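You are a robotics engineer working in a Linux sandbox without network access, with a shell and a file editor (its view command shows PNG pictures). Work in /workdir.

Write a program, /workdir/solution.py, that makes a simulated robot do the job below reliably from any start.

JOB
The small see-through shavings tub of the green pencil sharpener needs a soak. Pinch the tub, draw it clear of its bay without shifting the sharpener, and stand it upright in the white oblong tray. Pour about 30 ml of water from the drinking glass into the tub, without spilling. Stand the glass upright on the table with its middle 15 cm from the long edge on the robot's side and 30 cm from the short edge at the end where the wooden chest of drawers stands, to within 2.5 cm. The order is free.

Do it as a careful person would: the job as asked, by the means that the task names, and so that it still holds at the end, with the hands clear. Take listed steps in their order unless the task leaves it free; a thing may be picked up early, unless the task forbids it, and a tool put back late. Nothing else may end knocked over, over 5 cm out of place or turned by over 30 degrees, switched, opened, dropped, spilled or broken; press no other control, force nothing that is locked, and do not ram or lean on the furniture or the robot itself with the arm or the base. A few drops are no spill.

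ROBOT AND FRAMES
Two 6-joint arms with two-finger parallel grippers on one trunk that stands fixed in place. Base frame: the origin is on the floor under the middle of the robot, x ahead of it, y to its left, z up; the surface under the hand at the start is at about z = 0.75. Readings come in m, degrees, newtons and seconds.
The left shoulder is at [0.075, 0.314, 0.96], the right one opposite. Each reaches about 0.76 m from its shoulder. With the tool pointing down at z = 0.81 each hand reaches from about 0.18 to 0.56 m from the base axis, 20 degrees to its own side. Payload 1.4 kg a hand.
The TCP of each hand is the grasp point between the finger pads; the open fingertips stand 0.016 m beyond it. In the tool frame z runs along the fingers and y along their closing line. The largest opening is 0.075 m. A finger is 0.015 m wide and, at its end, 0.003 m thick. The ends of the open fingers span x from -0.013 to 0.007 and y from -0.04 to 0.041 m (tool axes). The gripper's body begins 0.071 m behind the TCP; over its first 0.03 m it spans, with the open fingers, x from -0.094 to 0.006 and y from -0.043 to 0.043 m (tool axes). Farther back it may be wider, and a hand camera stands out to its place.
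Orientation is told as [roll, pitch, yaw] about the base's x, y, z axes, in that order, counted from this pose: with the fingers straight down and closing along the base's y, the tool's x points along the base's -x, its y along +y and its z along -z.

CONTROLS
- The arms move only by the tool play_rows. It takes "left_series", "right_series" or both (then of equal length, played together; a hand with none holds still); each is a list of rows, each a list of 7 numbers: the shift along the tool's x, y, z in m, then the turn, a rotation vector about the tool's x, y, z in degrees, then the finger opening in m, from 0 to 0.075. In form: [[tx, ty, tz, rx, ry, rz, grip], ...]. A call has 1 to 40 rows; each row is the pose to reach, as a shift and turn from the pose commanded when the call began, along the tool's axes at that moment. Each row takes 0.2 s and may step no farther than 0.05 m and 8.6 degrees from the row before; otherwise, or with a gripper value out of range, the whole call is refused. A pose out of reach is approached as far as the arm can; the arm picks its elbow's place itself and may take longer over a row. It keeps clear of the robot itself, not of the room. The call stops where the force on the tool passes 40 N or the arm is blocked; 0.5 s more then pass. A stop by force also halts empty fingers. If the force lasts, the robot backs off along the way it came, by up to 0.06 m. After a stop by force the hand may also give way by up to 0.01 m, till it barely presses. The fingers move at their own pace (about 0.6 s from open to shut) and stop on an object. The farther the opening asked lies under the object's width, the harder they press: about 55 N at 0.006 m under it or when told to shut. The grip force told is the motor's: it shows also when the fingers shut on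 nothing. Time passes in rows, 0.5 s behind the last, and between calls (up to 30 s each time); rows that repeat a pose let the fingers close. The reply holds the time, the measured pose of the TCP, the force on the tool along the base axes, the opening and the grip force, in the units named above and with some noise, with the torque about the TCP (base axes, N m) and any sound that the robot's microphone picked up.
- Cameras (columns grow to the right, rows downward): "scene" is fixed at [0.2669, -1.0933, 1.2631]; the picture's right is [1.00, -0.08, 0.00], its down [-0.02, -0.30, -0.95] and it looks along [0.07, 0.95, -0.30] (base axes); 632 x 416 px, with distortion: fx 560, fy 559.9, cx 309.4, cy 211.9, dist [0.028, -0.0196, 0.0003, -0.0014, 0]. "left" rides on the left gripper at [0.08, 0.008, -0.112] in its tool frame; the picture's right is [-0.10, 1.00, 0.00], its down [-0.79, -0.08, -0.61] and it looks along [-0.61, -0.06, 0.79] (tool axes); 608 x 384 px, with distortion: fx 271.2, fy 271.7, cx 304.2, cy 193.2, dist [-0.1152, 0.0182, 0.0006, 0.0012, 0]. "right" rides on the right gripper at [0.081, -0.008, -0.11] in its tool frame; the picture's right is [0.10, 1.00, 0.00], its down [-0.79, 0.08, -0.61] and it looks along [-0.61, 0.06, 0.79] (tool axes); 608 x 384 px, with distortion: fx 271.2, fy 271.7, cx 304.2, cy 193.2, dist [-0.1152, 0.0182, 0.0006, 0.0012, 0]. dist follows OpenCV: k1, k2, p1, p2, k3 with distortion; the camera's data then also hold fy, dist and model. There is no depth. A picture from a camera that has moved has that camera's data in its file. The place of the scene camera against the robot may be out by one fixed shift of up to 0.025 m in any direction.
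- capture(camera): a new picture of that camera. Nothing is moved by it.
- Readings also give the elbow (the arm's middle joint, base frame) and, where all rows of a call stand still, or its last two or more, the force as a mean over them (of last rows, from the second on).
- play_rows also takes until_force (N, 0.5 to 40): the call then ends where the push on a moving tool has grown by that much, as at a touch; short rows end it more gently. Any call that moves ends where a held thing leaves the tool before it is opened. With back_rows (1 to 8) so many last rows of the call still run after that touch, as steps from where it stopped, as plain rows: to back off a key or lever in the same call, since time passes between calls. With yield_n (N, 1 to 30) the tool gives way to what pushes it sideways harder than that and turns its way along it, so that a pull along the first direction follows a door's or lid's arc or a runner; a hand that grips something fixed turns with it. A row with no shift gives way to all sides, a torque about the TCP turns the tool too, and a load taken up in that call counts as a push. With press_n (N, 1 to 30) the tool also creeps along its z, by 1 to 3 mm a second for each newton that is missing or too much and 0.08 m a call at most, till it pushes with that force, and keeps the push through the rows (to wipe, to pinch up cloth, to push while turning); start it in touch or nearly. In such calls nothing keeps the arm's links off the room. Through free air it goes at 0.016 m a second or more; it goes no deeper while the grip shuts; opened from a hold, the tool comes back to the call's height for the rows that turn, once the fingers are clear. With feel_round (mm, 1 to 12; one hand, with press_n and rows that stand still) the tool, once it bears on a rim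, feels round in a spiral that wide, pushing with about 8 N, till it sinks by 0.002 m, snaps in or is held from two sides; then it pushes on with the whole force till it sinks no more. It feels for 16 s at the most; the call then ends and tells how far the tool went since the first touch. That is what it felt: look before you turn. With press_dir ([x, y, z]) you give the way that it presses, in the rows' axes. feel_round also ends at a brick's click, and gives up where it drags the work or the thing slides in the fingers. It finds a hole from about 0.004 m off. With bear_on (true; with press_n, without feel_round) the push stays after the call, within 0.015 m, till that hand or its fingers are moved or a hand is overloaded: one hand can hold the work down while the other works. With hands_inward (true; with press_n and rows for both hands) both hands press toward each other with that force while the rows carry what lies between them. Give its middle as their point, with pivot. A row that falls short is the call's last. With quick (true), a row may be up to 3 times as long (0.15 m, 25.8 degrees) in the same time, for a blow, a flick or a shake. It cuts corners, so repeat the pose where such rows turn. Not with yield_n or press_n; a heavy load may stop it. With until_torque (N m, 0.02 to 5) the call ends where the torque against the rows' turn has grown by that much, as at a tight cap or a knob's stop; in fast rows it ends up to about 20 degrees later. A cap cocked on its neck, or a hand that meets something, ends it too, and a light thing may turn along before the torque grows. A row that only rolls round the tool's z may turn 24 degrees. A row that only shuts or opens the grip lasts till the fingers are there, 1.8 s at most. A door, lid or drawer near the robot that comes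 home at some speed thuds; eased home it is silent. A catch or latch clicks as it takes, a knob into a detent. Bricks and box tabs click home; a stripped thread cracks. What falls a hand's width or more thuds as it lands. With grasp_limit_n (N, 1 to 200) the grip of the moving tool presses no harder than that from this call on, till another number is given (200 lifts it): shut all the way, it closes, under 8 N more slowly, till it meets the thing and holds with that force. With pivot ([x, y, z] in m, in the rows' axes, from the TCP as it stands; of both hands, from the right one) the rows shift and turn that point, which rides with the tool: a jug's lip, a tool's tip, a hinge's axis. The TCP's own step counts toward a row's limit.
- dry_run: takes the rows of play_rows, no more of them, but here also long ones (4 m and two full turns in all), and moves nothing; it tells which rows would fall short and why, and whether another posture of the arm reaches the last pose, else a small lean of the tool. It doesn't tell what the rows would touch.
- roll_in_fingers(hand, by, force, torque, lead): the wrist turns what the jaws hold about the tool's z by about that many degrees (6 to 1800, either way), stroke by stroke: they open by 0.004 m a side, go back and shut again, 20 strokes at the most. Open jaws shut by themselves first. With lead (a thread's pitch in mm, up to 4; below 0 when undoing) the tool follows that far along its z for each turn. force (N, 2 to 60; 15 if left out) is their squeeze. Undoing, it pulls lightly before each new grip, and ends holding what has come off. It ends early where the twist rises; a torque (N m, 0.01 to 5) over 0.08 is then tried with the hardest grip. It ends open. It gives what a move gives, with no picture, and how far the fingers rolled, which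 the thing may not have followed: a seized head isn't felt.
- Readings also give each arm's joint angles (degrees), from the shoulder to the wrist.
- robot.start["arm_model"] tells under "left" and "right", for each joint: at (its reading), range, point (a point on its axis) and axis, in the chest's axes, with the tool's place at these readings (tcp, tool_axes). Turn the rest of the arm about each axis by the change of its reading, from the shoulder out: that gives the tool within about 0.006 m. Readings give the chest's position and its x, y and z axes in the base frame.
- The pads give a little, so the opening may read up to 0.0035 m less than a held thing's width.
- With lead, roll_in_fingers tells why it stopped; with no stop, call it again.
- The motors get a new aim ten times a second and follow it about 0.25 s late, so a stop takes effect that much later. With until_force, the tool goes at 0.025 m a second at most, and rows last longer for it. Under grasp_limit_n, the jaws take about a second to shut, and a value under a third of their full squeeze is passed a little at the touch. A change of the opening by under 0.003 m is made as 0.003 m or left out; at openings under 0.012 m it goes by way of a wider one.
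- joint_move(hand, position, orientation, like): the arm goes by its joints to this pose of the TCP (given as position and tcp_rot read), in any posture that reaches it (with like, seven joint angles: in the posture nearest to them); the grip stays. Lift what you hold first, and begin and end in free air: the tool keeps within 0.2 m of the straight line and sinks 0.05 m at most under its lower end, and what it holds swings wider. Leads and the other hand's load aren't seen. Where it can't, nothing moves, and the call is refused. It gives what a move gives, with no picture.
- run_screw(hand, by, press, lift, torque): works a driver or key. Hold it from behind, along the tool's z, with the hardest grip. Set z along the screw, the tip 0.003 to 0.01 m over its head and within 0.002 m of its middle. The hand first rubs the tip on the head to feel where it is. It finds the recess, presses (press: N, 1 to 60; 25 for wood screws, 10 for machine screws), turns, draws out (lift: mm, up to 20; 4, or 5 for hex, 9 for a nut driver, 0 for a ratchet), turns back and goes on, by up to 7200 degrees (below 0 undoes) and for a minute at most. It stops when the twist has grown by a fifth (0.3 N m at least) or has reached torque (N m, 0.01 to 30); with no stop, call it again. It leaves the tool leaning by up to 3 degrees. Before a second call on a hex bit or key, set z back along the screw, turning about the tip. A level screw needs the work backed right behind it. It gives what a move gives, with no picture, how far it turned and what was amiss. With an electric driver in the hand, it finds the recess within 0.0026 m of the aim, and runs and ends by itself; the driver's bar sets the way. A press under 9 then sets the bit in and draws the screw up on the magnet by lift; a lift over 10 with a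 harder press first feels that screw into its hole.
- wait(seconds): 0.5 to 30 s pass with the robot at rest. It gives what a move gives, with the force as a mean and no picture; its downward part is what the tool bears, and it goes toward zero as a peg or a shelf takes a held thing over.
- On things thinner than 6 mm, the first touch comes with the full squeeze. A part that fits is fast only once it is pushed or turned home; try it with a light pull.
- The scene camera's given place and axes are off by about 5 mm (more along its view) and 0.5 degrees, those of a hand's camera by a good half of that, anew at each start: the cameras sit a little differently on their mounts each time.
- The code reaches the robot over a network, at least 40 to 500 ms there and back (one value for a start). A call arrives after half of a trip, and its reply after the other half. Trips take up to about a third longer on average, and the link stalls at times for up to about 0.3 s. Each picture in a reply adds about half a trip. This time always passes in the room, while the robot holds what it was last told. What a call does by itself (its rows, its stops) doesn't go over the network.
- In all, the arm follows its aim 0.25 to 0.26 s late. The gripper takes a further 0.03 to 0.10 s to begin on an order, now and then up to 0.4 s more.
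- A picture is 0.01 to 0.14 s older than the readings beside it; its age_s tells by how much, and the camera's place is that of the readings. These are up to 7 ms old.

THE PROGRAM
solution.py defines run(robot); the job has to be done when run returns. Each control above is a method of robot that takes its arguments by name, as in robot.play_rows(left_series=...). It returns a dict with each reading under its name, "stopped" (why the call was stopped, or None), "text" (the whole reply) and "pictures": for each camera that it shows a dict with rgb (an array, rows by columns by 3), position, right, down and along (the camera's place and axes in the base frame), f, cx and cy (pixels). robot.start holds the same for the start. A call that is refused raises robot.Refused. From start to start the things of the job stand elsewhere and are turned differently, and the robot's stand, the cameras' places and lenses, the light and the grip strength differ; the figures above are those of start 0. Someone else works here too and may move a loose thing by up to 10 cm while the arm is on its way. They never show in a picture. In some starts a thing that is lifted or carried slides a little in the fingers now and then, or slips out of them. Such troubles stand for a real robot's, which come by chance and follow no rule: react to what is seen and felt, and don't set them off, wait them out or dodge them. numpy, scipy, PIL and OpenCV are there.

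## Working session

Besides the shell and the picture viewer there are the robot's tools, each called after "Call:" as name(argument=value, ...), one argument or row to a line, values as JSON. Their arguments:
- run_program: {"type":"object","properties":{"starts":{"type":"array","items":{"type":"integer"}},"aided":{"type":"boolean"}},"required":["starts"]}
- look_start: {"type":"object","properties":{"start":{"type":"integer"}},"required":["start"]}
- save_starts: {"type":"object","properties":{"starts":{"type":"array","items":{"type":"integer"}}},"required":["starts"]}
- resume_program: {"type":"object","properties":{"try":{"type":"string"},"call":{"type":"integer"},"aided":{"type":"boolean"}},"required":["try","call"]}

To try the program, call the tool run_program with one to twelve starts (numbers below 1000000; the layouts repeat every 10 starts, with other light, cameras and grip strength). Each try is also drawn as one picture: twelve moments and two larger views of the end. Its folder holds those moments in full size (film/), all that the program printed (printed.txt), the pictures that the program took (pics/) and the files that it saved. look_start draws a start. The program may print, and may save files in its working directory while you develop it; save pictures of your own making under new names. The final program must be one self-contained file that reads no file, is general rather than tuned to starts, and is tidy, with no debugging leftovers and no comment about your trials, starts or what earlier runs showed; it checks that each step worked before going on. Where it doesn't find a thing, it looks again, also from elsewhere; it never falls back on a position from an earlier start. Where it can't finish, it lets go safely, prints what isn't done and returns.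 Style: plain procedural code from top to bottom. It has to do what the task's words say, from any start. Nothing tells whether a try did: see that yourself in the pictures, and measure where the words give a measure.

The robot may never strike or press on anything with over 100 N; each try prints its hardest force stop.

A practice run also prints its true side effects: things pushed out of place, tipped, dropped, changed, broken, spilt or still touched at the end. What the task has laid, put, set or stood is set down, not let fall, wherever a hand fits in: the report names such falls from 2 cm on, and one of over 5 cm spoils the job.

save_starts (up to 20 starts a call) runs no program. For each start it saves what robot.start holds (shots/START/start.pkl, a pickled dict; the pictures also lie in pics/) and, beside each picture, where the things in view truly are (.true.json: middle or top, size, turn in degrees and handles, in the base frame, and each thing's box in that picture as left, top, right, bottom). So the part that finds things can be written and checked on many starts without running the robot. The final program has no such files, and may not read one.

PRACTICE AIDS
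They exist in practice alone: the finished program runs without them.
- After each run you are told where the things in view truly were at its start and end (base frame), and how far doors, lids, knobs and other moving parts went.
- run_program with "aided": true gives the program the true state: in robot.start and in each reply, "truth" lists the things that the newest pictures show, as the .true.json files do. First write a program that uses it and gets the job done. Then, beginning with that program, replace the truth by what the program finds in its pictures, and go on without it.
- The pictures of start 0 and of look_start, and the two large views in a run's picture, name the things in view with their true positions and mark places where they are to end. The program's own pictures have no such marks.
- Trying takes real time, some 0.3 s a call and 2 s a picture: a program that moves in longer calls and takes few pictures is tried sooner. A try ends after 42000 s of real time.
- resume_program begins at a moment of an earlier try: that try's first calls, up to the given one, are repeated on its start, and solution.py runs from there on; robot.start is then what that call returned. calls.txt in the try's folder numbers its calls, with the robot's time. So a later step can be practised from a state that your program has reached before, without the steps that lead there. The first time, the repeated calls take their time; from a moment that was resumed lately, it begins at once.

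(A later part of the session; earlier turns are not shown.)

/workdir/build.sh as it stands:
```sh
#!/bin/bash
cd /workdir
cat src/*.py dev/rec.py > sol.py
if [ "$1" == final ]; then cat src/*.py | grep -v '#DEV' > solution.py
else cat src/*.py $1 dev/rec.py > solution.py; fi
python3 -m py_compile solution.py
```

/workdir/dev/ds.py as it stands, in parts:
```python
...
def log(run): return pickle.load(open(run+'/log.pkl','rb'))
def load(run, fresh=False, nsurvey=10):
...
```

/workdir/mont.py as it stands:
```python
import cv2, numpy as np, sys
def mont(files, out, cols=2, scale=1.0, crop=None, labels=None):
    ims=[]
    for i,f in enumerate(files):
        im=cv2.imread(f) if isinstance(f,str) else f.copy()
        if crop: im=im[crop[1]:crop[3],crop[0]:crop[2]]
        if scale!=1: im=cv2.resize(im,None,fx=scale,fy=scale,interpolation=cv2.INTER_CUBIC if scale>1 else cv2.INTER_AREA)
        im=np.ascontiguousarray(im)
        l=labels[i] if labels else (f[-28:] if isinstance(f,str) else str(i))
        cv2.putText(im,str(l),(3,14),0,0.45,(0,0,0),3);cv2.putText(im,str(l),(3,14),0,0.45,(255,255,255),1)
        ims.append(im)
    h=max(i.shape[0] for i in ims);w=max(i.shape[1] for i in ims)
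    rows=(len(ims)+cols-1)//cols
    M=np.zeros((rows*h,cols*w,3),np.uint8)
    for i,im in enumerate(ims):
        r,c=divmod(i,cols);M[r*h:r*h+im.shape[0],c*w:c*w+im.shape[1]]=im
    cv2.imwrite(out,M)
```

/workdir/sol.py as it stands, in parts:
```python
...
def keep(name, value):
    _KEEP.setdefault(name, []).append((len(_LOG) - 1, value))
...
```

```bash
cd /workdir && cat src/f_job.py; cat dev/rec.py
```

```text
# ---------------------------------------------------------------- looking round

def travel(world, hand, goal):
    world["trim"][hand] = np.zeros(6)
    move(world, hand, *route(world, hand, tool_pose(world, hand), goal), pace=0.6 if world["held"] else 1.0)


def park(world, hand):
    travel(world, hand, hand_pose(0.27, 0.37 * SIDE[hand], 0.97, 10 * SIDE[hand], 10))


def survey(world, attempt):
    """Looks the table over with both hands, from other places at each attempt."""
    views, change = [], (0, 1, -1)[attempt % 3]
    for hand in SIDE:
        park(world, hand)
    for hand, side in SIDE.items():
        shots, world["opening"][hand] = [], OPEN
        for x, y, z, yaw, pitch in ((0.39, 0.27, 0.95, 85, 0), (0.27, 0.22, 0.96, 0, 5), (0.40, 0.34, 0.95, -80, 0),
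                                    (0.38, 0.08, 0.94, -100, 0), (0.30, 0.10, 0.96, -20, 15)):
            move(world, hand, hand_pose(x, (y - 0.03 * change) * side, z, (yaw - 10 * change) * side, pitch))
            shots.append(take_picture(world, hand))
        park(world, hand)
        world["camera offset"][hand] = camera_offset([make_view(*shot, np.eye(4)) for shot in shots])
        views += [view_past_gripper(world, *shot) for shot in shots]
    map_table(world, views)
    return views


def find_things(world, views):
    """Finds the glass's goal and all that matters on the table."""
    front_normal, front = table_edge(views, 180, (-0.42, -0.08), (-0.35, 0.6))
    end_normal, end = table_edge(views, 90, (0.25, 0.65), (front - 0.33, front - 0.02))
    world["goal"] = standing(*np.linalg.solve([front_normal, end_normal], [front - FROM_LONG_EDGE, end - FROM_SHORT_EDGE]))
    things = world["things"]
    things["beam"], things["sharpener"] = find_beam(views), find_sharpener(views)
    note("goal", world["goal"][:2, 3], "sharpener", things["sharpener"]["pose"][:2, 3] - world["goal"][:2, 3] - (0.19, 0.09))  #DEV
    for name in ("tray", "glass", "tub"):
        found = find(views, name, (0.02 - front, -0.55), (0.38 - front, end))
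        if not found:
            raise Trouble(f"the {name} is not to be seen")
        things[name] = found


def look_again(world, view, name, search=True):
    """Updates the pose of a standing thing from a close view. Tells whether it is about where it was thought to be."""
    thing = world["things"][name]
    found = refit([view], name, thing["pose"], thing["level"], STANDING_SPREAD)
    note("again", name, found["score"], (difference(found["pose"], thing["pose"]) * MM).round(1), found["level"])  #DEV
    if search and found["score"] < FOUND_AT_A_GLANCE:
        found = find([view], name, thing["pose"][:2, 3] - 0.12, thing["pose"][:2, 3] + 0.12) or found
    if found["score"] < (FOUND if search else STILL_THERE):
        raise Trouble(f"the {name} is not where it should be")
    change = difference(found["pose"], thing["pose"])
    thing.update(found)
    keep("fit", (name, view["camera"], found, world["camera offset"][view["hand"]]))  #DEV
    return np.linalg.norm(change[:3]) < 0.01 and abs(change[5]) < 12


def check_hold(world):
    """Looks how the held thing lies in the fingers now, and how full it is. Gives the view of what lies around it."""
    held = world["held"]
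    name = held["name"]
    view = look(world, held["hand"])
    tool = nudged(view["read"], view["error"])
    expected, levels = tool @ held["grip"], held["level"] + np.arange(-0.015, 0.015, 0.001)
    level = levels[likeness([view], name, np.array([expected] * len(levels)), levels, False).argmax()]
    firm, slid = (refit([view], name, expected, level, spread, inv(held["grip"])) for spread in (HELD_SPREAD, SLID_SPREAD))
    found = slid if slid["score"] > firm["score"] + 0.02 else firm
    note("hold", name, [round(f["score"], 2) for f in (firm, slid)], (difference(inv(tool) @ found["pose"] @ inv(held["grip"]), np.eye(4)) * MM).round(1), "tilt", round(tilt_of(found["pose"]), 1), "ml", round(water_volume(found["level"], tilt_of(found["pose"])), 1))  #DEV
    keep("fit", (name, view["camera"], found, world["camera offset"][view["hand"]]))  #DEV
    if found["score"] < FOUND:
        raise Trouble(f"the {name} does not lie in the fingers as it should")
    held["grip"], held["level"] = inv(tool) @ found["pose"], found["level"]
    blank_out(view["clear"], view["camera"], apply(found["pose"], BODY_POINTS[name]), 3)
    del view["edges"]
    return view


# ---------------------------------------------------------------- handling things

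def set_fingers(world, hand, opening, **options):
    world["opening"][hand] = opening
    play(world, hand, [world["aim"][hand]] * 4, **options)


def pinching(world, hand):
    return 0.0008 < world["reply"][hand + "_grip_width"] < 0.012


def pick_up(world, name, onward):
    """Pinches a thing by its wall and draws it up and clear of whatever is close by."""
    thing = world["things"][name]
    hand, grip, stand = best_grasp(world, name, onward)
    for _ in range(4):
        thing["pose"], world["opening"][hand] = stand, AJAR
        travel(world, hand, stand @ inv(grip) @ BACKED_OFF)
        if look_again(world, look(world, hand), name):
            break
        before, (hand, grip, stand) = hand, best_grasp(world, name, onward)
        if hand != before:
            park(world, before)
    else:
        raise Trouble(f"the {name} does not stay in one place")
    settle(world, hand, thing["pose"] @ inv(grip) @ pose((0, 0, -0.04)))
    move(world, hand, thing["pose"] @ inv(grip), pace=0.3)
    if not look_again(world, look(world, hand), name):
        raise Trouble(f"the {name} has moved")
    tool = thing["pose"] @ inv(grip)
    settle(world, hand, tool)
    set_fingers(world, hand, 0.0, grasp_limit_n=SQUEEZE[name])
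    note("width", world["reply"][hand + "_grip_width"])  #DEV
    if not pinching(world, hand):
        raise Trouble(f"the fingers missed the wall of the {name}")
    water = water_volume(thing["level"]) if name == "glass" else world["poured"]
    world["held"] = {"name": name, "hand": hand, "grip": inv(tool_pose(world, hand)) @ thing["pose"],
                     "level": thing["level"], "weight": EMPTY_WEIGHT[name] + 0.0098 * water}
    points = apply(tool, np.vstack([HAND_POINTS, apply(grip, BODY_POINTS[name])]))
    draws = [np.zeros(3)] + [apply(pose(turn=yaw * UP), (0.025, 0, 0)) for yaw in range(0, 360, 30)]
    draw = max(draws, key=lambda shift: min(0.03, room(world, points + shift + 0.02 * UP, (name, "tray"))))
    move(world, hand, pose(draw / 2 + 0.008 * UP) @ tool, pose(draw + 0.03 * UP) @ tool, pace=0.3)
    check_hold(world)


def carry_over(world, stands):
    """Carries the held thing to just above the best of these poses, and gives that pose."""
    held = world["held"]
    cost, stand = best_stand(world, held["hand"], held["name"], held["grip"], stands)
    if cost == np.inf:
        raise Trouble(f"the place for the {held['name']} is out of reach")
    travel(world, held["hand"], pose(0.025 * UP) @ stand @ inv(held["grip"]))
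    return stand


def set_down(world, stand):
    """Lowers the held thing till it stands, lets go and backs off."""
    held = world["held"]
    hand, tool = held["hand"], stand @ inv(held["grip"])
    settle(world, hand, pose(0.008 * UP) @ tool)
    move(world, hand, pose(-0.003 * UP) @ tool, pace=0.1)
    held["weight"] = 0.0
    move(world, hand, pose(-0.003 * UP) @ tool, pace=0.1)
    world["things"][held["name"]].update(pose=stand, level=held["level"])
    world["held"] = None
    set_fingers(world, hand, AJAR)
    move(world, hand, tool @ BACKED_OFF, pace=0.4)


def let_go(world):
    """Stands what is held back where it was taken from, and frees the hands."""
    held = world["held"]
    if held and pinching(world, held["hand"]):
        set_down(world, carry_over(world, as_it_stands(held["name"], world["things"][held["name"]]["pose"])))
    elif held:
        x, y, _ = (tool_pose(world, held["hand"]) @ held["grip"])[:3, 3]
        world["things"][held["name"]]["pose"], world["held"] = standing(x, y), None
    for hand in SIDE:
        if world["opening"][hand] < AJAR:
            set_fingers(world, hand, AJAR)
        park(world, hand)


# ---------------------------------------------------------------- the job

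def tub_in_tray(world):
    tub = world["things"].get("tub")
    return bool(tub) and tray_margin(world, tub["pose"]) > -0.004 and tilt_of(tub["pose"]) < 4


def poured_enough(world):
    return world["poured"] > POUR_ML - POUR_SLACK


def glass_at_goal(world):
    glass = world["things"].get("glass")
    return bool(glass) and not world["held"] and np.linalg.norm(difference(glass["pose"], world["goal"])[:2]) < 0.012


def move_tub(world):
    pick_up(world, "tub", lambda hand, grip: best_stand(world, hand, "tub", grip, stands_in_tray(world))[0])
    hand, tray = world["held"]["hand"], world["things"]["tray"]
    for _ in range(4):
        stand = inv(tray["pose"]) @ carry_over(world, stands_in_tray(world))
        if look_again(world, check_hold(world), "tray"):
            break
    else:
        raise Trouble("the tray does not stay in one place")
    set_down(world, tray["pose"] @ stand)
    look_again(world, look(world, hand), "tub", search=False)
    park(world, hand)
    if not tub_in_tray(world):
        raise Trouble("the tub does not stand well in the tray")


def strain_at_goal(world, hand, grip):
    """Finite also where the goal is out of reach, since the glass can change hands."""
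    return min(CHANGE_OF_HANDS, best_stand(world, hand, "glass", grip, as_it_stands("glass", world["goal"]))[0])


def measure_water(world):
    """What is in the glass, held upright. What has left it since the first pour began is in the tub."""
    check_hold(world)
    volume = water_volume(world["held"]["level"])
    world["held"]["weight"] = EMPTY_WEIGHT["glass"] + 0.0098 * volume
    world["poured"] = world.setdefault("full", volume) - volume
    note("poured", world["poured"])  #DEV
    return volume


def pour(world):
    """Tips the glass over the tub as far as the wanted amount needs, measures, and tops up if that fell short."""
    pick_up(world, "glass", lambda hand, grip: best_way_to_pour(world, hand, grip)[0] + strain_at_goal(world, hand, grip))
    held, steeper = world["held"], 0.0
    hand = held["hand"]
    cost, way = best_way_to_pour(world, hand, held["grip"])
    if cost == np.inf:
        raise Trouble("the glass cannot be tipped over the tub")

    def tool_at(tilt, rise=0.0):
        return pose(rise * UP) @ pouring_pose(world, way, tilt) @ inv(held["grip"])

    travel(world, hand, tool_at(0))
    volume = measure_water(world)
    for _ in range(4):
        if poured_enough(world):
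            break
        ready, steepest = onset_tilt(volume) - 8, pouring_tilt(volume, POUR_ML - world["poured"])
        move(world, hand, *[tool_at(part * ready, part * 0.012) for part in (0.25, 0.5, 0.75, 1)], pace=0.6)
        look_again(world, check_hold(world), "tub", search=False)
        settle(world, hand, tool_at(ready))
        note("pour", round(cost, 2), way, "V", volume, "ready", ready, "steepest", steepest + steeper, "now", tilt_of(tool_pose(world, hand) @ held["grip"]))  #DEV
        tilts = np.concatenate([tipping(ready, steepest + steeper), np.linspace(ready, 0, 14)[1:], [0]])
        play(world, hand, [aim_for(world, hand, tool_at(tilt)) for tilt in tilts])
        before, volume = volume, measure_water(world)
        steeper += np.clip(steepest - pouring_tilt(before, max(1.0, before - volume)), -3, 3)
    if not poured_enough(world):
        raise Trouble("too little water has come out")


def place_glass(world):
    if not world["held"]:
        pick_up(world, "glass", lambda hand, grip: strain_at_goal(world, hand, grip))
    hand = world["held"]["hand"]
    in_reach = strain_at_goal(world, hand, world["held"]["grip"]) < CHANGE_OF_HANDS
    stand = carry_over(world, as_it_stands("glass", world["goal"]) if in_reach else stands_on_the_way(world))
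    check_hold(world)
    set_down(world, stand)
    look_again(world, look(world, hand), "glass")
    park(world, hand)
    if not glass_at_goal(world):
        raise Trouble("the glass does not stand at its place yet")


def new_world(robot):
    world = {"robot": robot, "reply": robot.start, "calibration": np.zeros(42), "held": None, "poured": 0.0,
             "things": {"trunk": {"pose": pose(TRUNK_PLACE)}}, "opening": dict.fromkeys(SIDE, OPEN),
             "camera offset": {}, "aim": {}, "command": {}, "lead": {}, "trim": {}}
    for hand in SIDE:
        take_up_reading(world, hand)
    return world


STEPS = (("standing the tub in the tray", move_tub, tub_in_tray),
         ("pouring the water", pour, poured_enough),
         ("standing the glass at its place", place_glass, glass_at_goal))


def run(robot):
    world = new_world(robot)
    for attempt in range(6):
        try:
            find_things(world, survey(world, attempt))
            for _, step, done in STEPS:
                if not done(world):
                    step(world)
            print(f"Done, with {world['poured']:.0f} ml in the tub.")
            return
        except (Trouble, robot.Refused) as trouble:
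            print(f"Trouble: {trouble}.")
            note("TROUBLE", trouble)  #DEV
        try:
            let_go(world)
        except (Trouble, robot.Refused) as trouble:
            print(f"Trouble in letting go: {trouble}.")
            if world["held"]:
                break
    print("Not done:", ", ".join(name for name, _, done in STEPS if not done(world)) or "a last check", end=".\n")


# ---- development wrapper
import pickle as _pickle, time as _time, traceback as _tb
MM = np.array([1000, 1000, 1000, 1, 1, 1])
np.set_printoptions(legacy='1.25', suppress=True, precision=3, linewidth=200)
_LOG = []
_OUT = [None]
_KEEP = {}
def note(*a):
    if _OUT[0]:
        print(f'[{len(_LOG) - 1}]', *[round(float(x), 4) if isinstance(x, (float, np.floating)) else x for x in a], file=_OUT[0], flush=True)
def keep(name, value):
    _KEEP.setdefault(name, []).append((len(_LOG) - 1, value))
def truth(name):
    for _, _, r in _LOG[::-1]:
        for x in r.get('truth') or []:
            if x['name'] == name:
                return x
class _Rec:
    def __init__(self, robot):
        self._r = robot; self.start = robot.start; _LOG.append(('start', {}, robot.start))
    def __getattr__(self, name):
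        f = getattr(self._r, name)
        if name == 'Refused':
            return f
        def call(**kw):
            r = f(**kw); _LOG.append((name, kw, r))
            odd = [l for l in r['text'].split('\n') if not l.startswith(('t:', 'left_', 'right_', 'chest', 'left joints', 'right joints', 'taken'))]
            if odd or r['stopped']:
                note('!!', r['stopped'], odd)
            return r
        return call
_inner = globals().get('probe') or globals().get('run')
def run(robot):
    _OUT[0] = open('say.txt', 'w')
    try:
        _inner(_Rec(robot))
    except Exception as e:
        note(_tb.format_exc()); print('CRASH', repr(e)[:100])
    finally:
        note('cpu', _time.process_time())
        _pickle.dump(_LOG, open('log.pkl', 'wb')); _pickle.dump(_KEEP, open('keep.pkl', 'wb'))
```

```bash
cd /workdir && ./build.sh && cat dev/ds.py && cat dev/ed.py && cat dev/t12.py
```

```text
import sys, os, pickle, glob
sys.path.insert(0,'/workdir')
from sol import *
from mont import mont
def log(run): return pickle.load(open(run+'/log.pkl','rb'))
def load(run, fresh=False, nsurvey=10):
    f='/tmp/ds_'+os.path.basename(run)+'.pkl'
    if os.path.exists(f) and not fresh: return pickle.load(open(f,'rb'))
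    V=[];T={}
    for k,(name,kw,r) in enumerate(log(run)):
        if 'left_position' in r: last=r
        T={**T,**{t['name']:t for t in r.get('truth',[])}}
        if name=='capture' and kw['camera']!='scene':
            V.append(((r['pictures'][kw['camera']],last,kw['camera']),T,k))
    w={'held':None,'calibration':np.zeros(42),'camera offset':{h:camera_offset([make_view(*s,np.eye(4)) for s,_,_ in V[:nsurvey] if s[2]==h]) for h in SIDE}}
    V=[dict(view_past_gripper(w,*s),truth=T,call=k) for s,T,k in V]
    map_table(w,V[:nsurvey])
    for v in V[nsurvey:]: locate(w,v)
    pickle.dump((w,V),open(f,'wb')); return w,V
def bgr(v): return (np.exp(v['colour'])-8).clip(0,255).astype(np.uint8)[...,::-1].copy()
R7=sorted(glob.glob('/workdir/runs/007_*'))

def draw(v,items,im=None,scale=1):
    im=bgr(v) if im is None else im
    if scale!=1: im=cv2.resize(im,None,fx=scale,fy=scale,interpolation=cv2.INTER_CUBIC)
    for P,c in items:
        for p in (project(v['camera'],P)+.5)*scale-.5:
            if abs(p).max()<9999: cv2.circle(im,(int(p[0]*8),int(p[1]*8)),9,c,-1,cv2.LINE_AA,3)
    return im
def crop(v,im,P,s,scale=1):
    c=(project(v['camera'],np.array(P,float))*scale).clip(0,9999); return cv2.getRectSubPix(im,(int(2*s*scale),)*2,(float(int(c[0]))+.5,float(int(c[1]))+.5))

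import sol as _sol
class End(BaseException): pass
class Replay:
    Refused=type('Refused',(Exception,),{})
    def __init__(s,run): s.L=log(run); s.start=s.L[0][2]; s.k=0
    def __getattr__(s,name):
        def f(**kw):
            s.k+=1
            if s.k>=len(s.L) or s.L[s.k][0]!=name: raise End(s.k)
            _sol._LOG.append(0); return s.L[s.k][2]
        return f
def replay(run,say=None):
    """runs sol's program on logged replies; gives world, {call: view}"""
    W=[];V={}; nw,vp=_sol.new_world,_sol.view_past_gripper; r=Replay(run); _sol._LOG[:]=[0]; _sol._OUT[0]=say
    ids={id(x[2]['pictures'][x[1]['camera']]):k for k,x in enumerate(r.L) if x[0]=='capture'}
    _sol.new_world=lambda rb:(W.append(nw(rb)),W[0])[1]
    def vp2(w,p,*a):
        v=vp(w,p,*a); k=ids[id(p)]; V[k]=v; v['truth']={t['name']:t for t in r.L[k][2].get('truth') or []}; return v
    _sol.view_past_gripper=vp2
    try: _sol._inner(r)
    except (End,Trouble) as e: print('replay ended',repr(e))
    finally: _sol.new_world,_sol.view_past_gripper=nw,vp
    return W[0],V
def outline_points(v,name,f):
    P=FIXED_OUTLINES[name][0] if name in FIXED_OUTLINES else glass_outline(v,f['pose'][None],np.array([f['level']]))[0][0]
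    return apply(f['pose'],P)
def fits_picture(run,names=('glass',),size=110,scale=1.5,cols=4,calls=None):
    L=log(run); ims=[];lab=[]
    for k,(name,cam,f) in pickle.load(open(run+'/keep.pkl','rb'))['fit']:
        if name not in names or (calls and k not in calls): continue
        h=L[k][1]['camera']; last=[x[2] for x in L[:k] if 'left_position' in x[2]][-1]
        v=make_view(L[k][2]['pictures'][h],last,h,np.eye(4)); v['camera']=cam; P=outline_points(v,name,f)
        ims.append(crop(v,draw(v,[(P,(0,255,0))],scale=scale),P.mean(0),size,scale)); lab.append(f'{k} {name} {f["score"]:.2f}')
    mont(ims,'/workdir/v/a.png',cols,labels=lab)

def kept(run,names=('tub','glass','tray')):
    """(call, name, view, fit, last reply, truth) for each fit that the run kept"""
    L=log(run); out=[]
    for k,(name,cam,f,*more) in pickle.load(open(run+'/keep.pkl','rb')).get('fit',[]):
        if name not in names: continue
        while L[k][0]!='capture': k-=1
        h=L[k][1]['camera']; last=[x[2] for x in L[:k] if 'left_position' in x[2]][-1]
        v=view_past_gripper({'held':None,'camera offset':{h:more[0] if more else np.eye(4)}},L[k][2]['pictures'][h],last,h); v['camera']=cam
        t=[t for t in L[k][2].get('truth') or [] if name in t['name']]
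        out.append((k,name,v,f,last,t[0] if t else None))
    return out
def sub(p,*pairs):
    p='/workdir/src/'+p; s=open(p).read()
    for a,b in pairs:
        assert a in s,(p,a); s=s.replace(a,b)
    open(p,'w').write(s)
def between(p,a,b,new):
    p='/workdir/src/'+p; s=open(p).read(); i=s.index(a); j=s.index(b,i) if b else len(s); open(p,'w').write(s[:i]+new+s[j:])
from ds import *
# true centre of the thing in the camera frame, for each fit, vs fitted
for run in sys.argv[1:]:
    L=log(run); off={}; print(run)
    for k,(name,cam,f) in pickle.load(open(run+'/keep.pkl','rb'))['fit']:
        t=[t for t in L[k][2]['truth'] if name in t['name']]
        if not t or name=='tray': continue
        t=t[0]; h=L[k][1]['camera']; last=[x[2] for x in L[:k] if 'left_position' in x[2]][-1]
        c=np.array(t['centre'])
        if name=='tub': c=c+apply(pose(turn=t['yaw']*UP),(0,.007,0))
        mine=apply(f['pose'],SIZES[name]*UP/2)
        if last[h+'_grip_width']>.02 and name not in off: off[name]=mine-c
        tool=cam@inv(make_view(L[k][2]['pictures'][h],last,h,np.eye(4))['mount'])
        print(k,name,h[0],last[h+'_grip_width'],'true in tool',(apply(inv(tool),c+off[name])*1000).round(0),'fit-true',((mine-c-off[name])*1000).round(1),'tilt',t.get('tilt'),round(tilt_of(f['pose']),1),'sc %.2f'%f['score'])
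```

Call:
run_program(
  starts=[0,1,2,3,9],
  aided=true,
)

```text
start 0: the program ran to its end; ended at 196 s after 69 calls; force stops 0; side effects: none; picture: runs/011_start0/film.png
truly, at the start (base frame, m): shavings tub middle [0.46, 0.256, 0.77], turned -5.0 degrees; palette top [0.366, 0.006, 0.754], turned 1.0 degrees; brush water glass middle [0.456, -0.266, 0.793], turned -18.0 degrees; front table edge top [0.4, -0.3, 0.75], turned -90.0 degrees; palette tray middle [0.366, 0.006, 0.758], turned 1.0 degrees
truly, at the end (base frame, m): shavings tub middle [0.366, -0.001, 0.774], turned 0.0 degrees; palette top [0.366, 0.006, 0.754], turned 1.0 degrees; brush water glass middle [0.429, 0.16, 0.793], turned 99.0 degrees; front table edge top [0.4, -0.3, 0.75], turned -90.0 degrees; electric pencil sharpener middle [0.62, 0.25, 0.816], turned -90.0 degrees; palette tray middle [0.366, 0.006, 0.758], turned 1.0 degrees
truly, parts that move: wire clip turns from 0 (shut) to 48 (open) degrees: 0.3 at the start, 0.3 to 0.3 on the way, 0.3 at the end
Done, with 31 ml in the tub.

start 1: the program ran to its end; ended at 194 s after 78 calls; force stops 0; side effects: none; picture: runs/011_start1/film.png
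truly, at the start (base frame, m): shavings tub middle [0.512, 0.259, 0.77], turned 44.0 degrees; palette top [0.452, -0.111, 0.754], turned -34.0 degrees; brush water glass middle [0.491, -0.364, 0.793], turned -54.0 degrees; front table edge top [0.45, -0.35, 0.75], turned -90.0 degrees; palette tray middle [0.452, -0.111, 0.758], turned -34.0 degrees
truly, at the end (base frame, m): shavings tub middle [0.433, -0.109, 0.774], turned -18.0 degrees; palette top [0.452, -0.111, 0.754], turned -34.0 degrees; brush water glass middle [0.477, 0.109, 0.793], turned -68.0 degrees; front table edge top [0.45, -0.35, 0.75], turned -90.0 degrees; palette tray middle [0.452, -0.111, 0.758], turned -34.0 degrees
truly, parts that move: wire clip turns from 0 (shut) to 48 (open) degrees: 0.3 at the start, 0.3 to 0.3 on the way, 0.3 at the end
Done, with 41 ml in the tub.

start 2: the program ran to its end; ended at 199 s after 72 calls; force stops 0; side effects: none; picture: runs/011_start2/film.png
truly, at the start (base frame, m): shavings tub middle [0.339, 0.271, 0.77], turned -41.0 degrees; palette top [0.28, 0.03, 0.754], turned -90.0 degrees; brush water glass middle [0.199, -0.134, 0.793], turned 42.0 degrees; front table edge top [0.25, -0.25, 0.75], turned -90.0 degrees; electric pencil sharpener middle [0.47, 0.3, 0.816], turned -90.0 degrees; marker middle [0.523, -0.221, 0.759], turned -82.0 degrees; palette tray middle [0.28, 0.03, 0.758], turned -90.0 degrees; drawing middle [0.55, -0.25, 0.754], its own corners [[0.445, -0.101, 0.754], [0.445, -0.398, 0.754], [0.655, -0.399, 0.754], [0.655, -0.102, 0.754]], 100% lying open; electric pencil sharpener cord middle [0.551, 0.355, 0.791]; clipboard middle [0.553, -0.249, 0.756], turned -90.0 degrees; wire clip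 middle [0.554, -0.398, 0.757], turned to 0.3 degrees (shut 0.0, open 48.0); flowered tablecloth middle [0.591, -0.245, 0.75], its own corners [[0.388, 0.157, 0.751], [0.388, -0.642, 0.751], [0.798, -0.644, 0.751], [0.798, 0.155, 0.751]], 100% lying open; marker cap middle [0.492, -0.532, 0.757], turned -141.0 degrees; 2B drawing pencil middle [0.516, 0.066, 0.754], turned -105.0 degrees; electric pencil sharpener plug middle [0.599, 0.38, 0.771], turned -90.0 degrees; HB drawing pencil middle [0.514, 0.039, 0.754], turned -103.0 degrees
truly, at the end (base frame, m): shavings tub middle [0.282, 0.034, 0.774], turned 180.0 degrees; brush water glass middle [0.278, 0.211, 0.793], turned 66.0 degrees; front table edge top [0.25, -0.25, 0.75], turned -90.0 degrees; electric pencil sharpener middle [0.47, 0.3, 0.816], turned -90.0 degrees; marker middle [0.523, -0.221, 0.759], turned -82.0 degrees; wire clip middle [0.554, -0.398, 0.757], turned to 0.3 degrees (shut 0.0, open 48.0); drawing middle [0.55, -0.25, 0.754], its own corners [[0.445, -0.101, 0.754], [0.445, -0.398, 0.754], [0.655, -0.399, 0.754], [0.655, -0.102, 0.754]], 100% lying open; clipboard middle [0.553, -0.249, 0.756], turned -90.0 degrees; palette tray middle [0.28, 0.03, 0.758], turned -90.0 degrees; flowered tablecloth middle [0.591, -0.245, 0.75], its own corners [[0.388, 0.157, 0.751], [0.388, -0.642, 0.751], [0.798, -0.644, 0.751], [0.798, 0.155, 0.751]], 100% lying open; felt pen cap middle [0.421, -0.698, 0.76], turned 89.0 degrees; felt pen cap middle [0.44, -0.701, 0.76], turned 91.0 degrees; felt pen cap middle [0.462, -0.7, 0.76], turned 89.0 degrees; 2B drawing pencil middle [0.516, 0.066, 0.754], turned -105.0 degrees; felt pen cap middle [0.483, -0.697, 0.76], turned 90.0 degrees; ruler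 middle [0.57, 0.118, 0.753], turned 1.0 degrees
truly, parts that move: wire clip turns from 0 (shut) to 48 (open) degrees: 0.3 at the start, 0.3 to 0.3 on the way, 0.3 at the end
Done, with 37 ml in the tub.

start 3: the program ran to its end; ended at 178 s after 72 calls; force stops 0; side effects: none; picture: runs/011_start3/film.png
truly, at the start (base frame, m): shavings tub middle [0.371, 0.195, 0.77], turned -64.0 degrees; palette top [0.278, 0.025, 0.754], turned -84.0 degrees; brush water glass middle [0.315, -0.155, 0.793], turned -157.0 degrees; front table edge top [0.3, -0.25, 0.75], turned -90.0 degrees; palette tray middle [0.278, 0.025, 0.758], turned -84.0 degrees; electric pencil sharpener middle [0.52, 0.3, 0.816], turned -90.0 degrees; HB drawing pencil middle [0.564, 0.039, 0.754], turned -103.0 degrees; 2B drawing pencil middle [0.566, 0.065, 0.754], turned -105.0 degrees; marker middle [0.573, -0.221, 0.759], turned -82.0 degrees; ruler middle [0.62, 0.118, 0.753], turned 1.0 degrees; electric pencil sharpener plug middle [0.649, 0.38, 0.771], turned -90.0 degrees
truly, at the end (base frame, m): shavings tub middle [0.278, 0.037, 0.774], turned -175.0 degrees; palette top [0.278, 0.025, 0.754], turned -84.0 degrees; brush water glass middle [0.325, 0.213, 0.793], turned 173.0 degrees; front table edge top [0.3, -0.25, 0.75], turned -90.0 degrees; electric pencil sharpener middle [0.52, 0.3, 0.816], turned -90.0 degrees; electric pencil sharpener cord middle [0.601, 0.355, 0.791]; marker middle [0.573, -0.221, 0.759], turned -82.0 degrees; wire clip middle [0.604, -0.398, 0.757], turned to 0.3 degrees (shut 0.0, open 48.0); palette tray middle [0.278, 0.025, 0.758], turned -84.0 degrees; drawing middle [0.6, -0.25, 0.754], its own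 corners [[0.495, -0.102, 0.754], [0.495, -0.399, 0.754], [0.705, -0.399, 0.754], [0.705, -0.102, 0.754]], 100% lying open; clipboard middle [0.603, -0.25, 0.756], turned -90.0 degrees; felt pen cap middle [0.47, -0.698, 0.76], turned 89.0 degrees
truly, parts that move: wire clip turns from 0 (shut) to 48 (open) degrees: 0.3 at the start, 0.3 to 0.3 on the way, 0.3 at the end
Done, with 49 ml in the tub.

start 9: the program ran to its end; ended at 675 s after 257 calls; force stops 0; side effects: none; picture: runs/011_start9/film.png
truly, at the start (base frame, m): shavings tub middle [0.368, 0.125, 0.77], turned 4.0 degrees; palette top [0.207, -0.161, 0.754], turned 1.0 degrees; brush water glass middle [0.295, -0.316, 0.793], turned -139.0 degrees; front table edge top [0.25, -0.35, 0.75], turned -90.0 degrees; palette tray middle [0.207, -0.161, 0.758], turned 1.0 degrees; electric pencil sharpener middle [0.47, 0.2, 0.816], turned -90.0 degrees; electric pencil sharpener cord middle [0.551, 0.255, 0.791]; HB drawing pencil middle [0.514, -0.061, 0.754], turned -103.0 degrees; 2B drawing pencil middle [0.516, -0.035, 0.754], turned -105.0 degrees; marker middle [0.523, -0.321, 0.759], turned -82.0 degrees; ruler middle [0.57, 0.018, 0.753], turned 1.0 degrees; electric pencil sharpener plug middle [0.599, 0.28, 0.771], turned -90.0 degrees; drawing middle [0.55, -0.35, 0.754], its own corners [[0.445, -0.202, 0.754], [0.445, -0.499, 0.754], [0.655, -0.499, 0.754], [0.655, -0.202, 0.754]], 100% lying open; clipboard middle [0.553, -0.35, 0.756], turned -90.0 degrees; flowered tablecloth middle [0.591, -0.345, 0.75], its own corners [[0.388, 0.057, 0.751], [0.388, -0.742, 0.751], [0.798, -0.745, 0.751], [0.798, 0.055, 0.751]], 100% lying open
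truly, at the end (base frame, m): shavings tub middle [0.224, -0.156, 0.774], turned -151.0 degrees; palette top [0.207, -0.161, 0.754], turned 1.0 degrees; brush water glass middle [0.29, -0.324, 0.793], turned -179.0 degrees; front table edge top [0.25, -0.35, 0.75], turned -90.0 degrees; electric pencil sharpener middle [0.47, 0.2, 0.816], turned -90.0 degrees; palette tray middle [0.207, -0.161, 0.758], turned 1.0 degrees; marker middle [0.523, -0.321, 0.759], turned -82.0 degrees; electric pencil sharpener cord middle [0.551, 0.255, 0.791]; drawing middle [0.55, -0.35, 0.754], its own corners [[0.445, -0.202, 0.754], [0.445, -0.499, 0.754], [0.655, -0.499, 0.754], [0.655, -0.202, 0.754]], 100% lying open; clipboard middle [0.553, -0.35, 0.756], turned -90.0 degrees; wire clip middle [0.554, -0.498, 0.757], turned to 0.3 degrees (shut 0.0, open 48.0); electric pencil sharpener plug middle [0.599, 0.28, 0.771], turned -90.0 degrees; flowered tablecloth middle [0.591, -0.345, 0.75], its own corners [[0.388, 0.057, 0.751], [0.388, -0.742, 0.751], [0.798, -0.745, 0.751], [0.798, 0.055, 0.751]], 100% lying open; marker cap middle [0.492, -0.632, 0.757], turned -141.0 degrees; HB drawing pencil middle [0.514, -0.061, 0.754], turned -103.0 degrees; sponge middle [0.68, 0.34, 0.766]
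truly, parts that move: wire clip turns from 0 (shut) to 48 (open) degrees: 0.3 at the start, 0.3 to 0.3 on the way, 0.3 at the end; sharpener plunger slides from 0 (shut) to 4 (open) mm: -0 at the start, -0 to -0 on the way, -0 at the end
Trouble: the glass cannot be tipped over the tub.
Trouble: the left arm was stopped (out of reach).
Trouble: the glass cannot be tipped over the tub.
Trouble: the glass cannot be tipped over the tub.
Trouble: the left arm was stopped (out of reach).
Trouble: the glass cannot be tipped over the tub.
Not done: pouring the water, standing the glass at its place.
```

```bash
cd /workdir && for s in 0 1 2 3; do echo == $s; grep -E 'hold|again|pour|TROUBLE|!!|grasp|cpu' runs/011_start$s/say.txt | cut -c1-170; done
```

```text
== 0
[24] grasp tub 0.9705 left pitch 15 yaw -5
[26] again tub 0.5239 [-0.2 -0.7 -0.   0.  -0.   1.1] -0.0004
[30] again tub 0.4427 [ 0.  -0.1 -0.   0.  -0.  -0.8] -0.0006
[34] hold tub [0.48, 0.48] [-1.2  0.6  0.2  0.2  0.7 -0.8] tilt 0.8 ml 0.0
[36] hold tub [0.42, 0.42] [-0.6 -0.4 -0.2  0.1  0.4 -0.3] tilt 0.3 ml 0.0
[36] again tray 0.5966 [-0.6 -0.3  0.1 -0.  -0.  -0.3] 0.0001
[42] again tub 0.4715 [ 0.3 -0.2  0.   0.   0.  -1.3] -0.0306
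[43] grasp glass 1.7658 right pitch 35 yaw -120
[45] again glass 0.4449 [ 0.4 -0.4  0.   0.  -0.  -0.1] 0.0414
[48] again glass 0.4642 [ 0.3 -0.1  0.1 -0.  -0.  -0.1] 0.0406
[52] hold glass [0.47, 0.48] [-3.   1.4  0.6  0.7  0.6 -0.9] tilt 2.0 ml 107.7
[54] hold glass [0.41, 0.41] [-1.  -0.   0.3 -0.3  0.6 -0. ] tilt 0.7 ml 106.6
[54] poured 0.0
[56] hold glass [0.41, 0.42] [ 0.1 -0.6 -0.  -0.2 -0.1  0.2] tilt 45.3 ml 113.3
[56] again tub 0.4313 [ 0.5 -0.   0.1  0.   0.   1.1] -0.0306
[58] pour 0.77 (290, 0) V 106.631 ready 45.8629 steepest 65.2923 now 45.7589
[60] hold glass [0.45, 0.46] [ 0.9  0.9  1.   0.5  0.2 -0.4] tilt 0.7 ml 75.8
[60] poured 30.8075
[62] hold glass [0.55, 0.55] [-0.5  0.1 -0.4  0.4  0.2 -0.4] tilt 1.1 ml 77.0
[68] again glass 0.5209 [ 4.6  1.7  0.  -0.  -0.   0. ] 0.0314
[69] cpu 46.6198
== 1
[24] grasp tub 1.2643 left pitch 25 yaw 44
[26] again tub 0.5676 [-0.5 -1.2  0.  -0.   0.  -0.9] -0.0001
[31] again tub 0.4527 [-0.1  0.1  0.  -0.  -0.  -0. ] -0.0
[35] hold tub [0.51, 0.51] [ 0.4  0.  -0.5  0.5  0.1  0.3] tilt 1.5 ml 0.0
[37] hold tub [0.48, 0.48] [-1.4  0.1  1.7  1.   1.1  0.8] tilt 1.7 ml 0.0
[37] again tray 0.7013 [-0.2 -1.3 -0.1  0.   0.1  0.7] -0.0003
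[45] again tub 0.4567 [-0.4 -0.6 -0.   0.   0.   0.4] -0.0301
[46] grasp glass 1.5923 right pitch 35 yaw 110
[48] again glass 0.5151 [ 0.5  0.6  0.  -0.  -0.  -0. ] 0.0408
[51] again glass 0.5049 [ 0.   0.2 -0.   0.  -0.   0.1] 0.0412
[57] hold glass [0.52, 0.52] [-3.  -0.3  0.8 -0.3 -0.1  0.7] tilt 0.9 ml 110.0
[59] hold glass [0.43, 0.44] [ 0.3 -0.4 -1.  -0.1 -0.9 -0.2] tilt 1.1 ml 107.3
[59] poured 0.0
[61] hold glass [0.38, 0.38] [ 0.4  0.5  0.7 -0.8 -0.4  0.4] tilt 44.0 ml 110.9
[61] again tub 0.4992 [ 0.4  1.9 -0.   0.   0.   1.9] -0.0302
[64] pour 0.84 (130, 0) V 107.2859 ready 45.7241 steepest 65.1248 now 45.7907
[66] hold glass [0.44, 0.45] [-0.6 -0.4 -1.2  0.8 -0.1 -0.5] tilt 1.6 ml 66.2
[66] poured 41.1187
[68] hold glass [0.57, 0.57] [-0.4  0.1  0.   0.1  1.3  0. ] tilt 1.5 ml 67.7
[77] again glass 0.568 [ 3.   0.6  0.   0.  -0.  -0. ] 0.0283
[78] cpu 43.8514
== 2
[24] grasp tub 1.6888 left pitch 25 yaw -40
[26] again tub 0.5324 [ 0.4  0.3  0.1 -0.   0.  -0.1] 0.0001
[29] again tub 0.5016 [-1.3 -0.7  0.2 -0.   0.   0.3] 0.0
[35] hold tub [0.5, 0.5] [-0.2  0.1 -1.3  0.5  0.2 -0.1] tilt 0.5 ml 0.0
[38] hold tub [0.51, 0.51] [-4.1 -0.7  1.  -1.2 -1.   0.3] tilt 1.7 ml 0.0
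[38] again tray 0.7093 [-0.3 -1.  -0.1 -0.  -0.  -0.1] 0.0009
[44] again tub 0.4681 [ 2.3 -1.2 -0.   0.  -0.  -0.3] -0.0299
[45] grasp glass 2.0876 left pitch 25 yaw 160
[47] again glass 0.4223 [-0.3 -0.5  0.   0.   0.  -0. ] 0.0479
[50] again glass 0.3898 [-0.2 -0.2  0.   0.   0.   0. ] 0.049
[54] hold glass [0.45, 0.49] [-3.   1.5 -1.4  3.9  1.3 -1.8] tilt 4.0 ml 130.2
[56] hold glass [0.46, 0.47] [ 1.5 -2.1 -0.8 -0.8 -1.   0.9] tilt 1.8 ml 127.9
[56] poured 0.0
[58] hold glass [0.35, 0.35] [-0.5  1.2 -0.1  1.2 -0.7 -0.7] tilt 39.5 ml 130.7
[58] again tub 0.3914 [-0.9  0.  -0.   0.   0.  -0.1] -0.0299
[60] pour 0.94 (200, 0) V 127.9209 ready 41.2225 steepest 60.1542 now 41.0785
[62] hold glass [0.42, 0.43] [ 0.4 -0.8 -0.  -0.7 -0.3  0.4] tilt 1.3 ml 90.7
[62] poured 37.2637
[64] hold glass [0.5, 0.5] [-0.4  0.4  1.3  0.2  0.3 -0.3] tilt 0.7 ml 92.7
[71] again glass 0.4918 [ 0.2  0.4  0.  -0.   0.   0.1] 0.036
[72] cpu 48.0281
== 3
[24] grasp tub 1.233 left pitch 15 yaw -63
[26] again tub 0.589 [-0.6 -0.   0.  -0.   0.  -1. ] 0.0001
[29] again tub 0.5278 [ 0.8  0.1  0.   0.  -0.   0.9] 0.0002
[36] hold tub [0.53, 0.54] [-0.9  0.7 -1.5 -1.8 -1.   0.1] tilt 2.2 ml 0.0
[38] hold tub [0.51, 0.51] [-2.2  2.2  0.5  0.6  1.2  0.9] tilt 1.9 ml 0.0
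[38] again tray 0.6895 [-0.6  4.4 -0.3 -0.  -0.1 -0.2] -0.0002
[46] again tub 0.4887 [ 1.6  0.2 -0.1  0.   0.  -0.2] -0.0296
[47] grasp glass 2.0067 left pitch 25 yaw -140
[49] again glass 0.5298 [ 0.1 -0.5 -0.   0.  -0.   0. ] 0.0377
[52] again glass 0.5289 [ 0.1 -0.1  0.1 -0.   0.   0. ] 0.0379
[56] hold glass [0.56, 0.56] [-6.2  0.3  1.3  1.5  0.5 -1.8] tilt 2.4 ml 96.3
[58] hold glass [0.44, 0.46] [ 1.9  1.   0.9  0.8 -2.6 -0.3] tilt 2.4 ml 97.5
[58] poured 0.0
[60] hold glass [0.35, 0.39] [ 2.6  2.6 -0.2  2.  -3.1 -0.9] tilt 44.0 ml 104.1
[60] again tub 0.4201 [-1.2 -1.2 -0.   0.  -0.   0. ] -0.0297
[61] pour 1.19 (240, -25) V 97.5119 ready 47.8065 steepest 67.7029 now 47.2334
[63] hold glass [0.43, 0.45] [-0.2 -0.8  0.4 -0.3  0.6  0.1] tilt 0.5 ml 48.7
[63] poured 48.8562
[65] hold glass [0.54, 0.54] [-0.6  0.6  1.1  0.2  1.  -0.2] tilt 1.3 ml 51.2
[71] again glass 0.5158 [-0.3  2.6 -0.  -0.   0.   0.1] 0.0222
[72] cpu 48.9902
```

View /workdir/runs/011_start3/film.png

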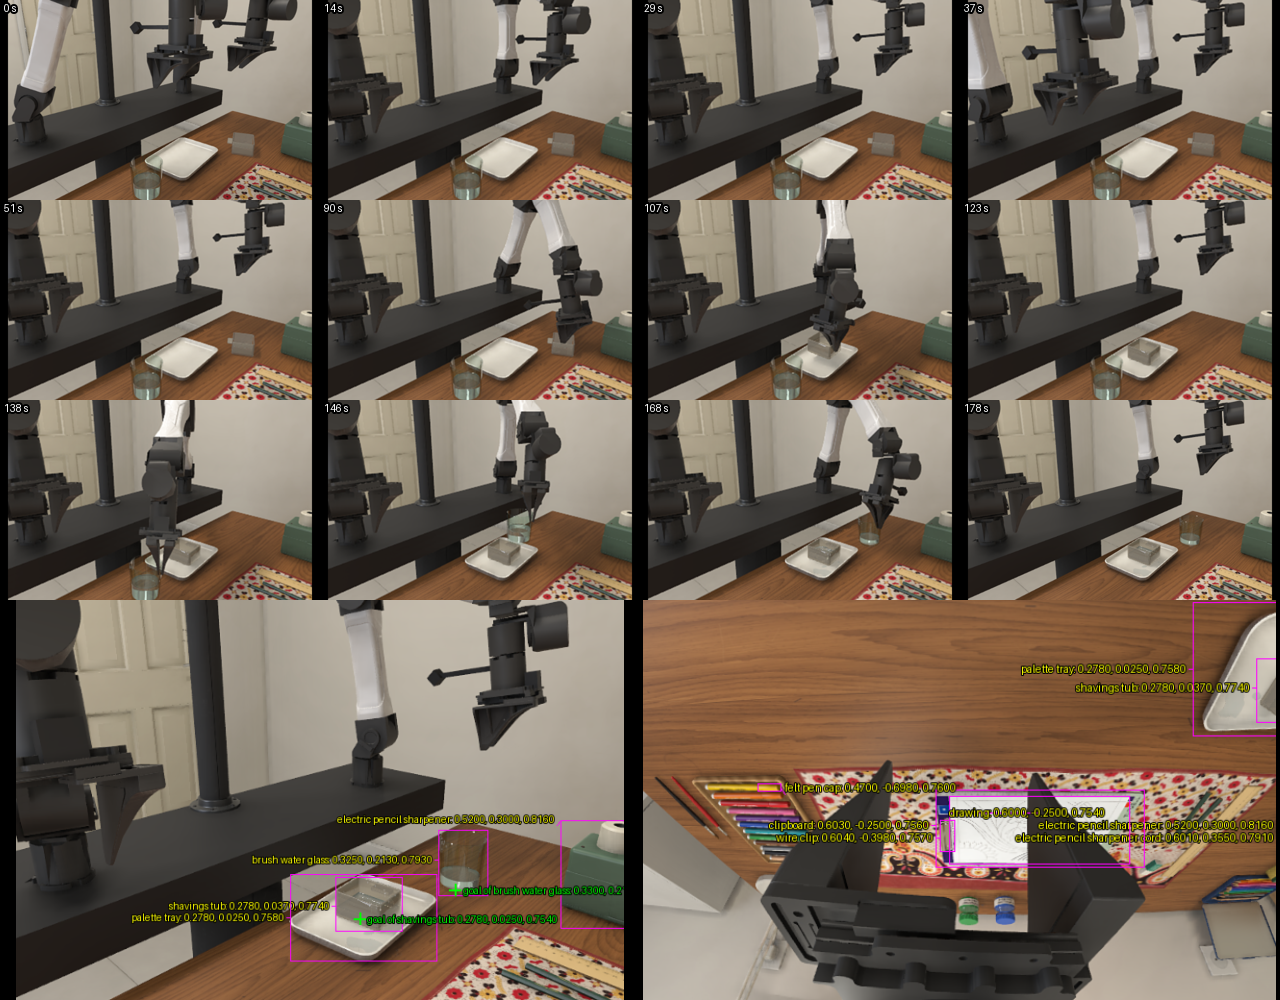

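```bash
cd /workdir
cd dev && python3 - <<'E'
import re
s=open('ds.py').read().replace("for k,(name,cam,f) in pickle.load(open(run+'/keep.pkl','rb'))['fit']:","for k,(name,cam,f,*_) in pickle.load(open(run+'/keep.pkl','rb'))['fit']:")
open('ds.py','w').write(s)
s=open('t12.py').read().replace("for k,(name,cam,f) in","for k,(name,cam,f,*_) in")
open('t12.py','w').write(s)
E
python3 t12.py ../runs/011_start{0,1,2,3} | grep -v ' tub '; python3 - <<'E'
from ds import *
L=log('../runs/011_start3')
for k in range(56,66):
    t=[t for t in L[k][2].get('truth') or [] if 'glass' in t['name']]
    print(k,L[k][0],L[k][2].get('t'),t and {a:t[0][a] for a in t[0] if a not in('box','name')})
E
```

```text
../runs/011_start0
45 glass r 0.0359 true in tool [ 19. -33. 102.] fit-true [0. 0. 0.] tilt 0 0.0 sc 0.44
48 glass r 0.0359 true in tool [ 19. -34.  37.] fit-true [ 0.3 -0.1  0.1] tilt 0 0.0 sc 0.46
52 glass r 0.0054 true in tool [ 20. -33.  38.] fit-true [0.1 0.1 1.6] tilt 2 2.0 sc 0.47
54 glass r 0.0051 true in tool [ 21. -35.  38.] fit-true [0.7 2.5 2.5] tilt 1 0.7 sc 0.41
56 glass r 0.0051 true in tool [ 20. -36.  36.] fit-true [1.3 2.1 2.4] tilt 44 45.3 sc 0.41
60 glass r 0.0051 true in tool [ 22. -35.  39.] fit-true [0.2 3.1 2.4] tilt 2 0.7 sc 0.45
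62 glass r 0.0051 true in tool [ 23. -33.  36.] fit-true [1.4 3.4 2. ] tilt 1 1.1 sc 0.55
68 glass r 0.0362 true in tool [ 15. -36.  96.] fit-true [1.9 3.8 0. ] tilt 0 0.0 sc 0.52
../runs/011_start1
48 glass r 0.036 true in tool [19. 30. 90.] fit-true [0. 0. 0.] tilt 0 0.0 sc 0.52
51 glass r 0.036 true in tool [20. 32. 24.] fit-true [ 0.   0.2 -0. ] tilt 0 0.0 sc 0.50
57 glass r 0.0055 true in tool [20. 31. 27.] fit-true [ 0.3  0.5 -0.3] tilt 1 0.9 sc 0.52
59 glass r 0.0055 true in tool [21. 30. 26.] fit-true [0.7 1.2 0.6] tilt 0 1.1 sc 0.43
61 glass r 0.0055 true in tool [21. 30. 26.] fit-true [ 0.8  2.  -0.7] tilt 45 44.0 sc 0.38
66 glass r 0.0054 true in tool [21. 31. 26.] fit-true [1.2 1.  0.5] tilt 1 1.6 sc 0.44
68 glass r 0.0054 true in tool [22. 30. 27.] fit-true [1.7 0.8 2.3] tilt 1 1.5 sc 0.57
77 glass r 0.0364 true in tool [20. 31. 91.] fit-true [ 2.9  1.1 -0. ] tilt 0 0.0 sc 0.57
../runs/011_start2
47 glass l 0.0365 true in tool [ 10. -38. 101.] fit-true [0. 0. 0.] tilt 0 0.0 sc 0.42
50 glass l 0.0365 true in tool [ 10. -35.  35.] fit-true [-0.1 -0.2  0. ] tilt 0 0.0 sc 0.39
54 glass l 0.0059 true in tool [  5. -36.  31.] fit-true [1.6 0.3 2.7] tilt 3 4.0 sc 0.49
56 glass l 0.0059 true in tool [  6. -39.  31.] fit-true [2.3 2.6 2.9] tilt 1 1.8 sc 0.46
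58 glass l 0.0057 true in tool [  5. -38.  27.] fit-true [1.4 1.2 1.5] tilt 40 39.5 sc 0.35
62 glass l 0.0057 true in tool [  5. -40.  30.] fit-true [3.  2.7 1.8] tilt 1 1.3 sc 0.42
64 glass l 0.0057 true in tool [  3. -39.  31.] fit-true [3.1 3.2 1.5] tilt 1 0.7 sc 0.50
71 glass l 0.0357 true in tool [  4. -41.  95.] fit-true [ 2.8  2.9 -0. ] tilt 0 0.0 sc 0.49
../runs/011_start3
49 glass l 0.0365 true in tool [ 14. -34.  99.] fit-true [0. 0. 0.] tilt 0 0.0 sc 0.53
52 glass l 0.0365 true in tool [ 12. -33.  37.] fit-true [ 0.1 -0.1  0.1] tilt 0 0.0 sc 0.53
56 glass l 0.0054 true in tool [  8. -36.  39.] fit-true [-0.   0.8  2.3] tilt 3 2.4 sc 0.56
58 glass l 0.0054 true in tool [  6. -36.  39.] fit-true [-0.5  2.4  1.5] tilt 1 2.4 sc 0.46
60 glass l 0.0054 true in tool [  5. -36.  37.] fit-true [-0.3  2.7  1.6] tilt 48 44.0 sc 0.39
63 glass l 0.0054 true in tool [  6. -36.  40.] fit-true [-0.6  3.4  2. ] tilt 5 0.5 sc 0.43
65 glass l 0.0054 true in tool [  5. -33.  40.] fit-true [-1.2  3.9  1. ] tilt 5 1.3 sc 0.54
71 glass l 0.0365 true in tool [  7. -30. 102.] fit-true [-2.   2.2 -0. ] tilt 0 0.0 sc 0.52
56 capture None {'centre': [0.316, -0.159, 0.815], 'size': [0.074, 0.072, 0.085], 'yaw': -146.0, 'tilt': 3, 'foot_top_z': [0.771, 0.86]}
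57 play_rows 145.4 {'centre': [0.301, 0.068, 0.847], 'size': [0.074, 0.072, 0.085], 'yaw': -152.0, 'tilt': 1, 'foot_top_z': [0.804, 0.89]}
58 capture None {'centre': [0.301, 0.068, 0.847], 'size': [0.074, 0.072, 0.085], 'yaw': -152.0, 'tilt': 1, 'foot_top_z': [0.804, 0.89]}
59 play_rows 150.4 {'centre': [0.309, 0.084, 0.853], 'size': [0.074, 0.072, 0.085], 'yaw': -163.0, 'tilt': 48, 'foot_top_z': [0.786, 0.919]}
60 capture None {'centre': [0.309, 0.084, 0.853], 'size': [0.074, 0.072, 0.085], 'yaw': -163.0, 'tilt': 48, 'foot_top_z': [0.786, 0.919]}
61 play_rows 152.7 {'centre': [0.309, 0.083, 0.839], 'size': [0.074, 0.072, 0.085], 'yaw': -164.0, 'tilt': 51, 'foot_top_z': [0.773, 0.906]}
62 play_rows 159.2 {'centre': [0.298, 0.065, 0.847], 'size': [0.074, 0.072, 0.085], 'yaw': -152.0, 'tilt': 5, 'foot_top_z': [0.801, 0.894]}
63 capture None {'centre': [0.298, 0.065, 0.847], 'size': [0.074, 0.072, 0.085], 'yaw': -152.0, 'tilt': 5, 'foot_top_z': [0.801, 0.894]}
64 play_rows 163.3 {'centre': [0.322, 0.21, 0.815], 'size': [0.074, 0.072, 0.085], 'yaw': 173.0, 'tilt': 5, 'foot_top_z': [0.769, 0.861]}
65 capture None {'centre': [0.322, 0.21, 0.815], 'size': [0.074, 0.072, 0.085], 'yaw': 173.0, 'tilt': 5, 'foot_top_z': [0.769, 0.861]}
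```

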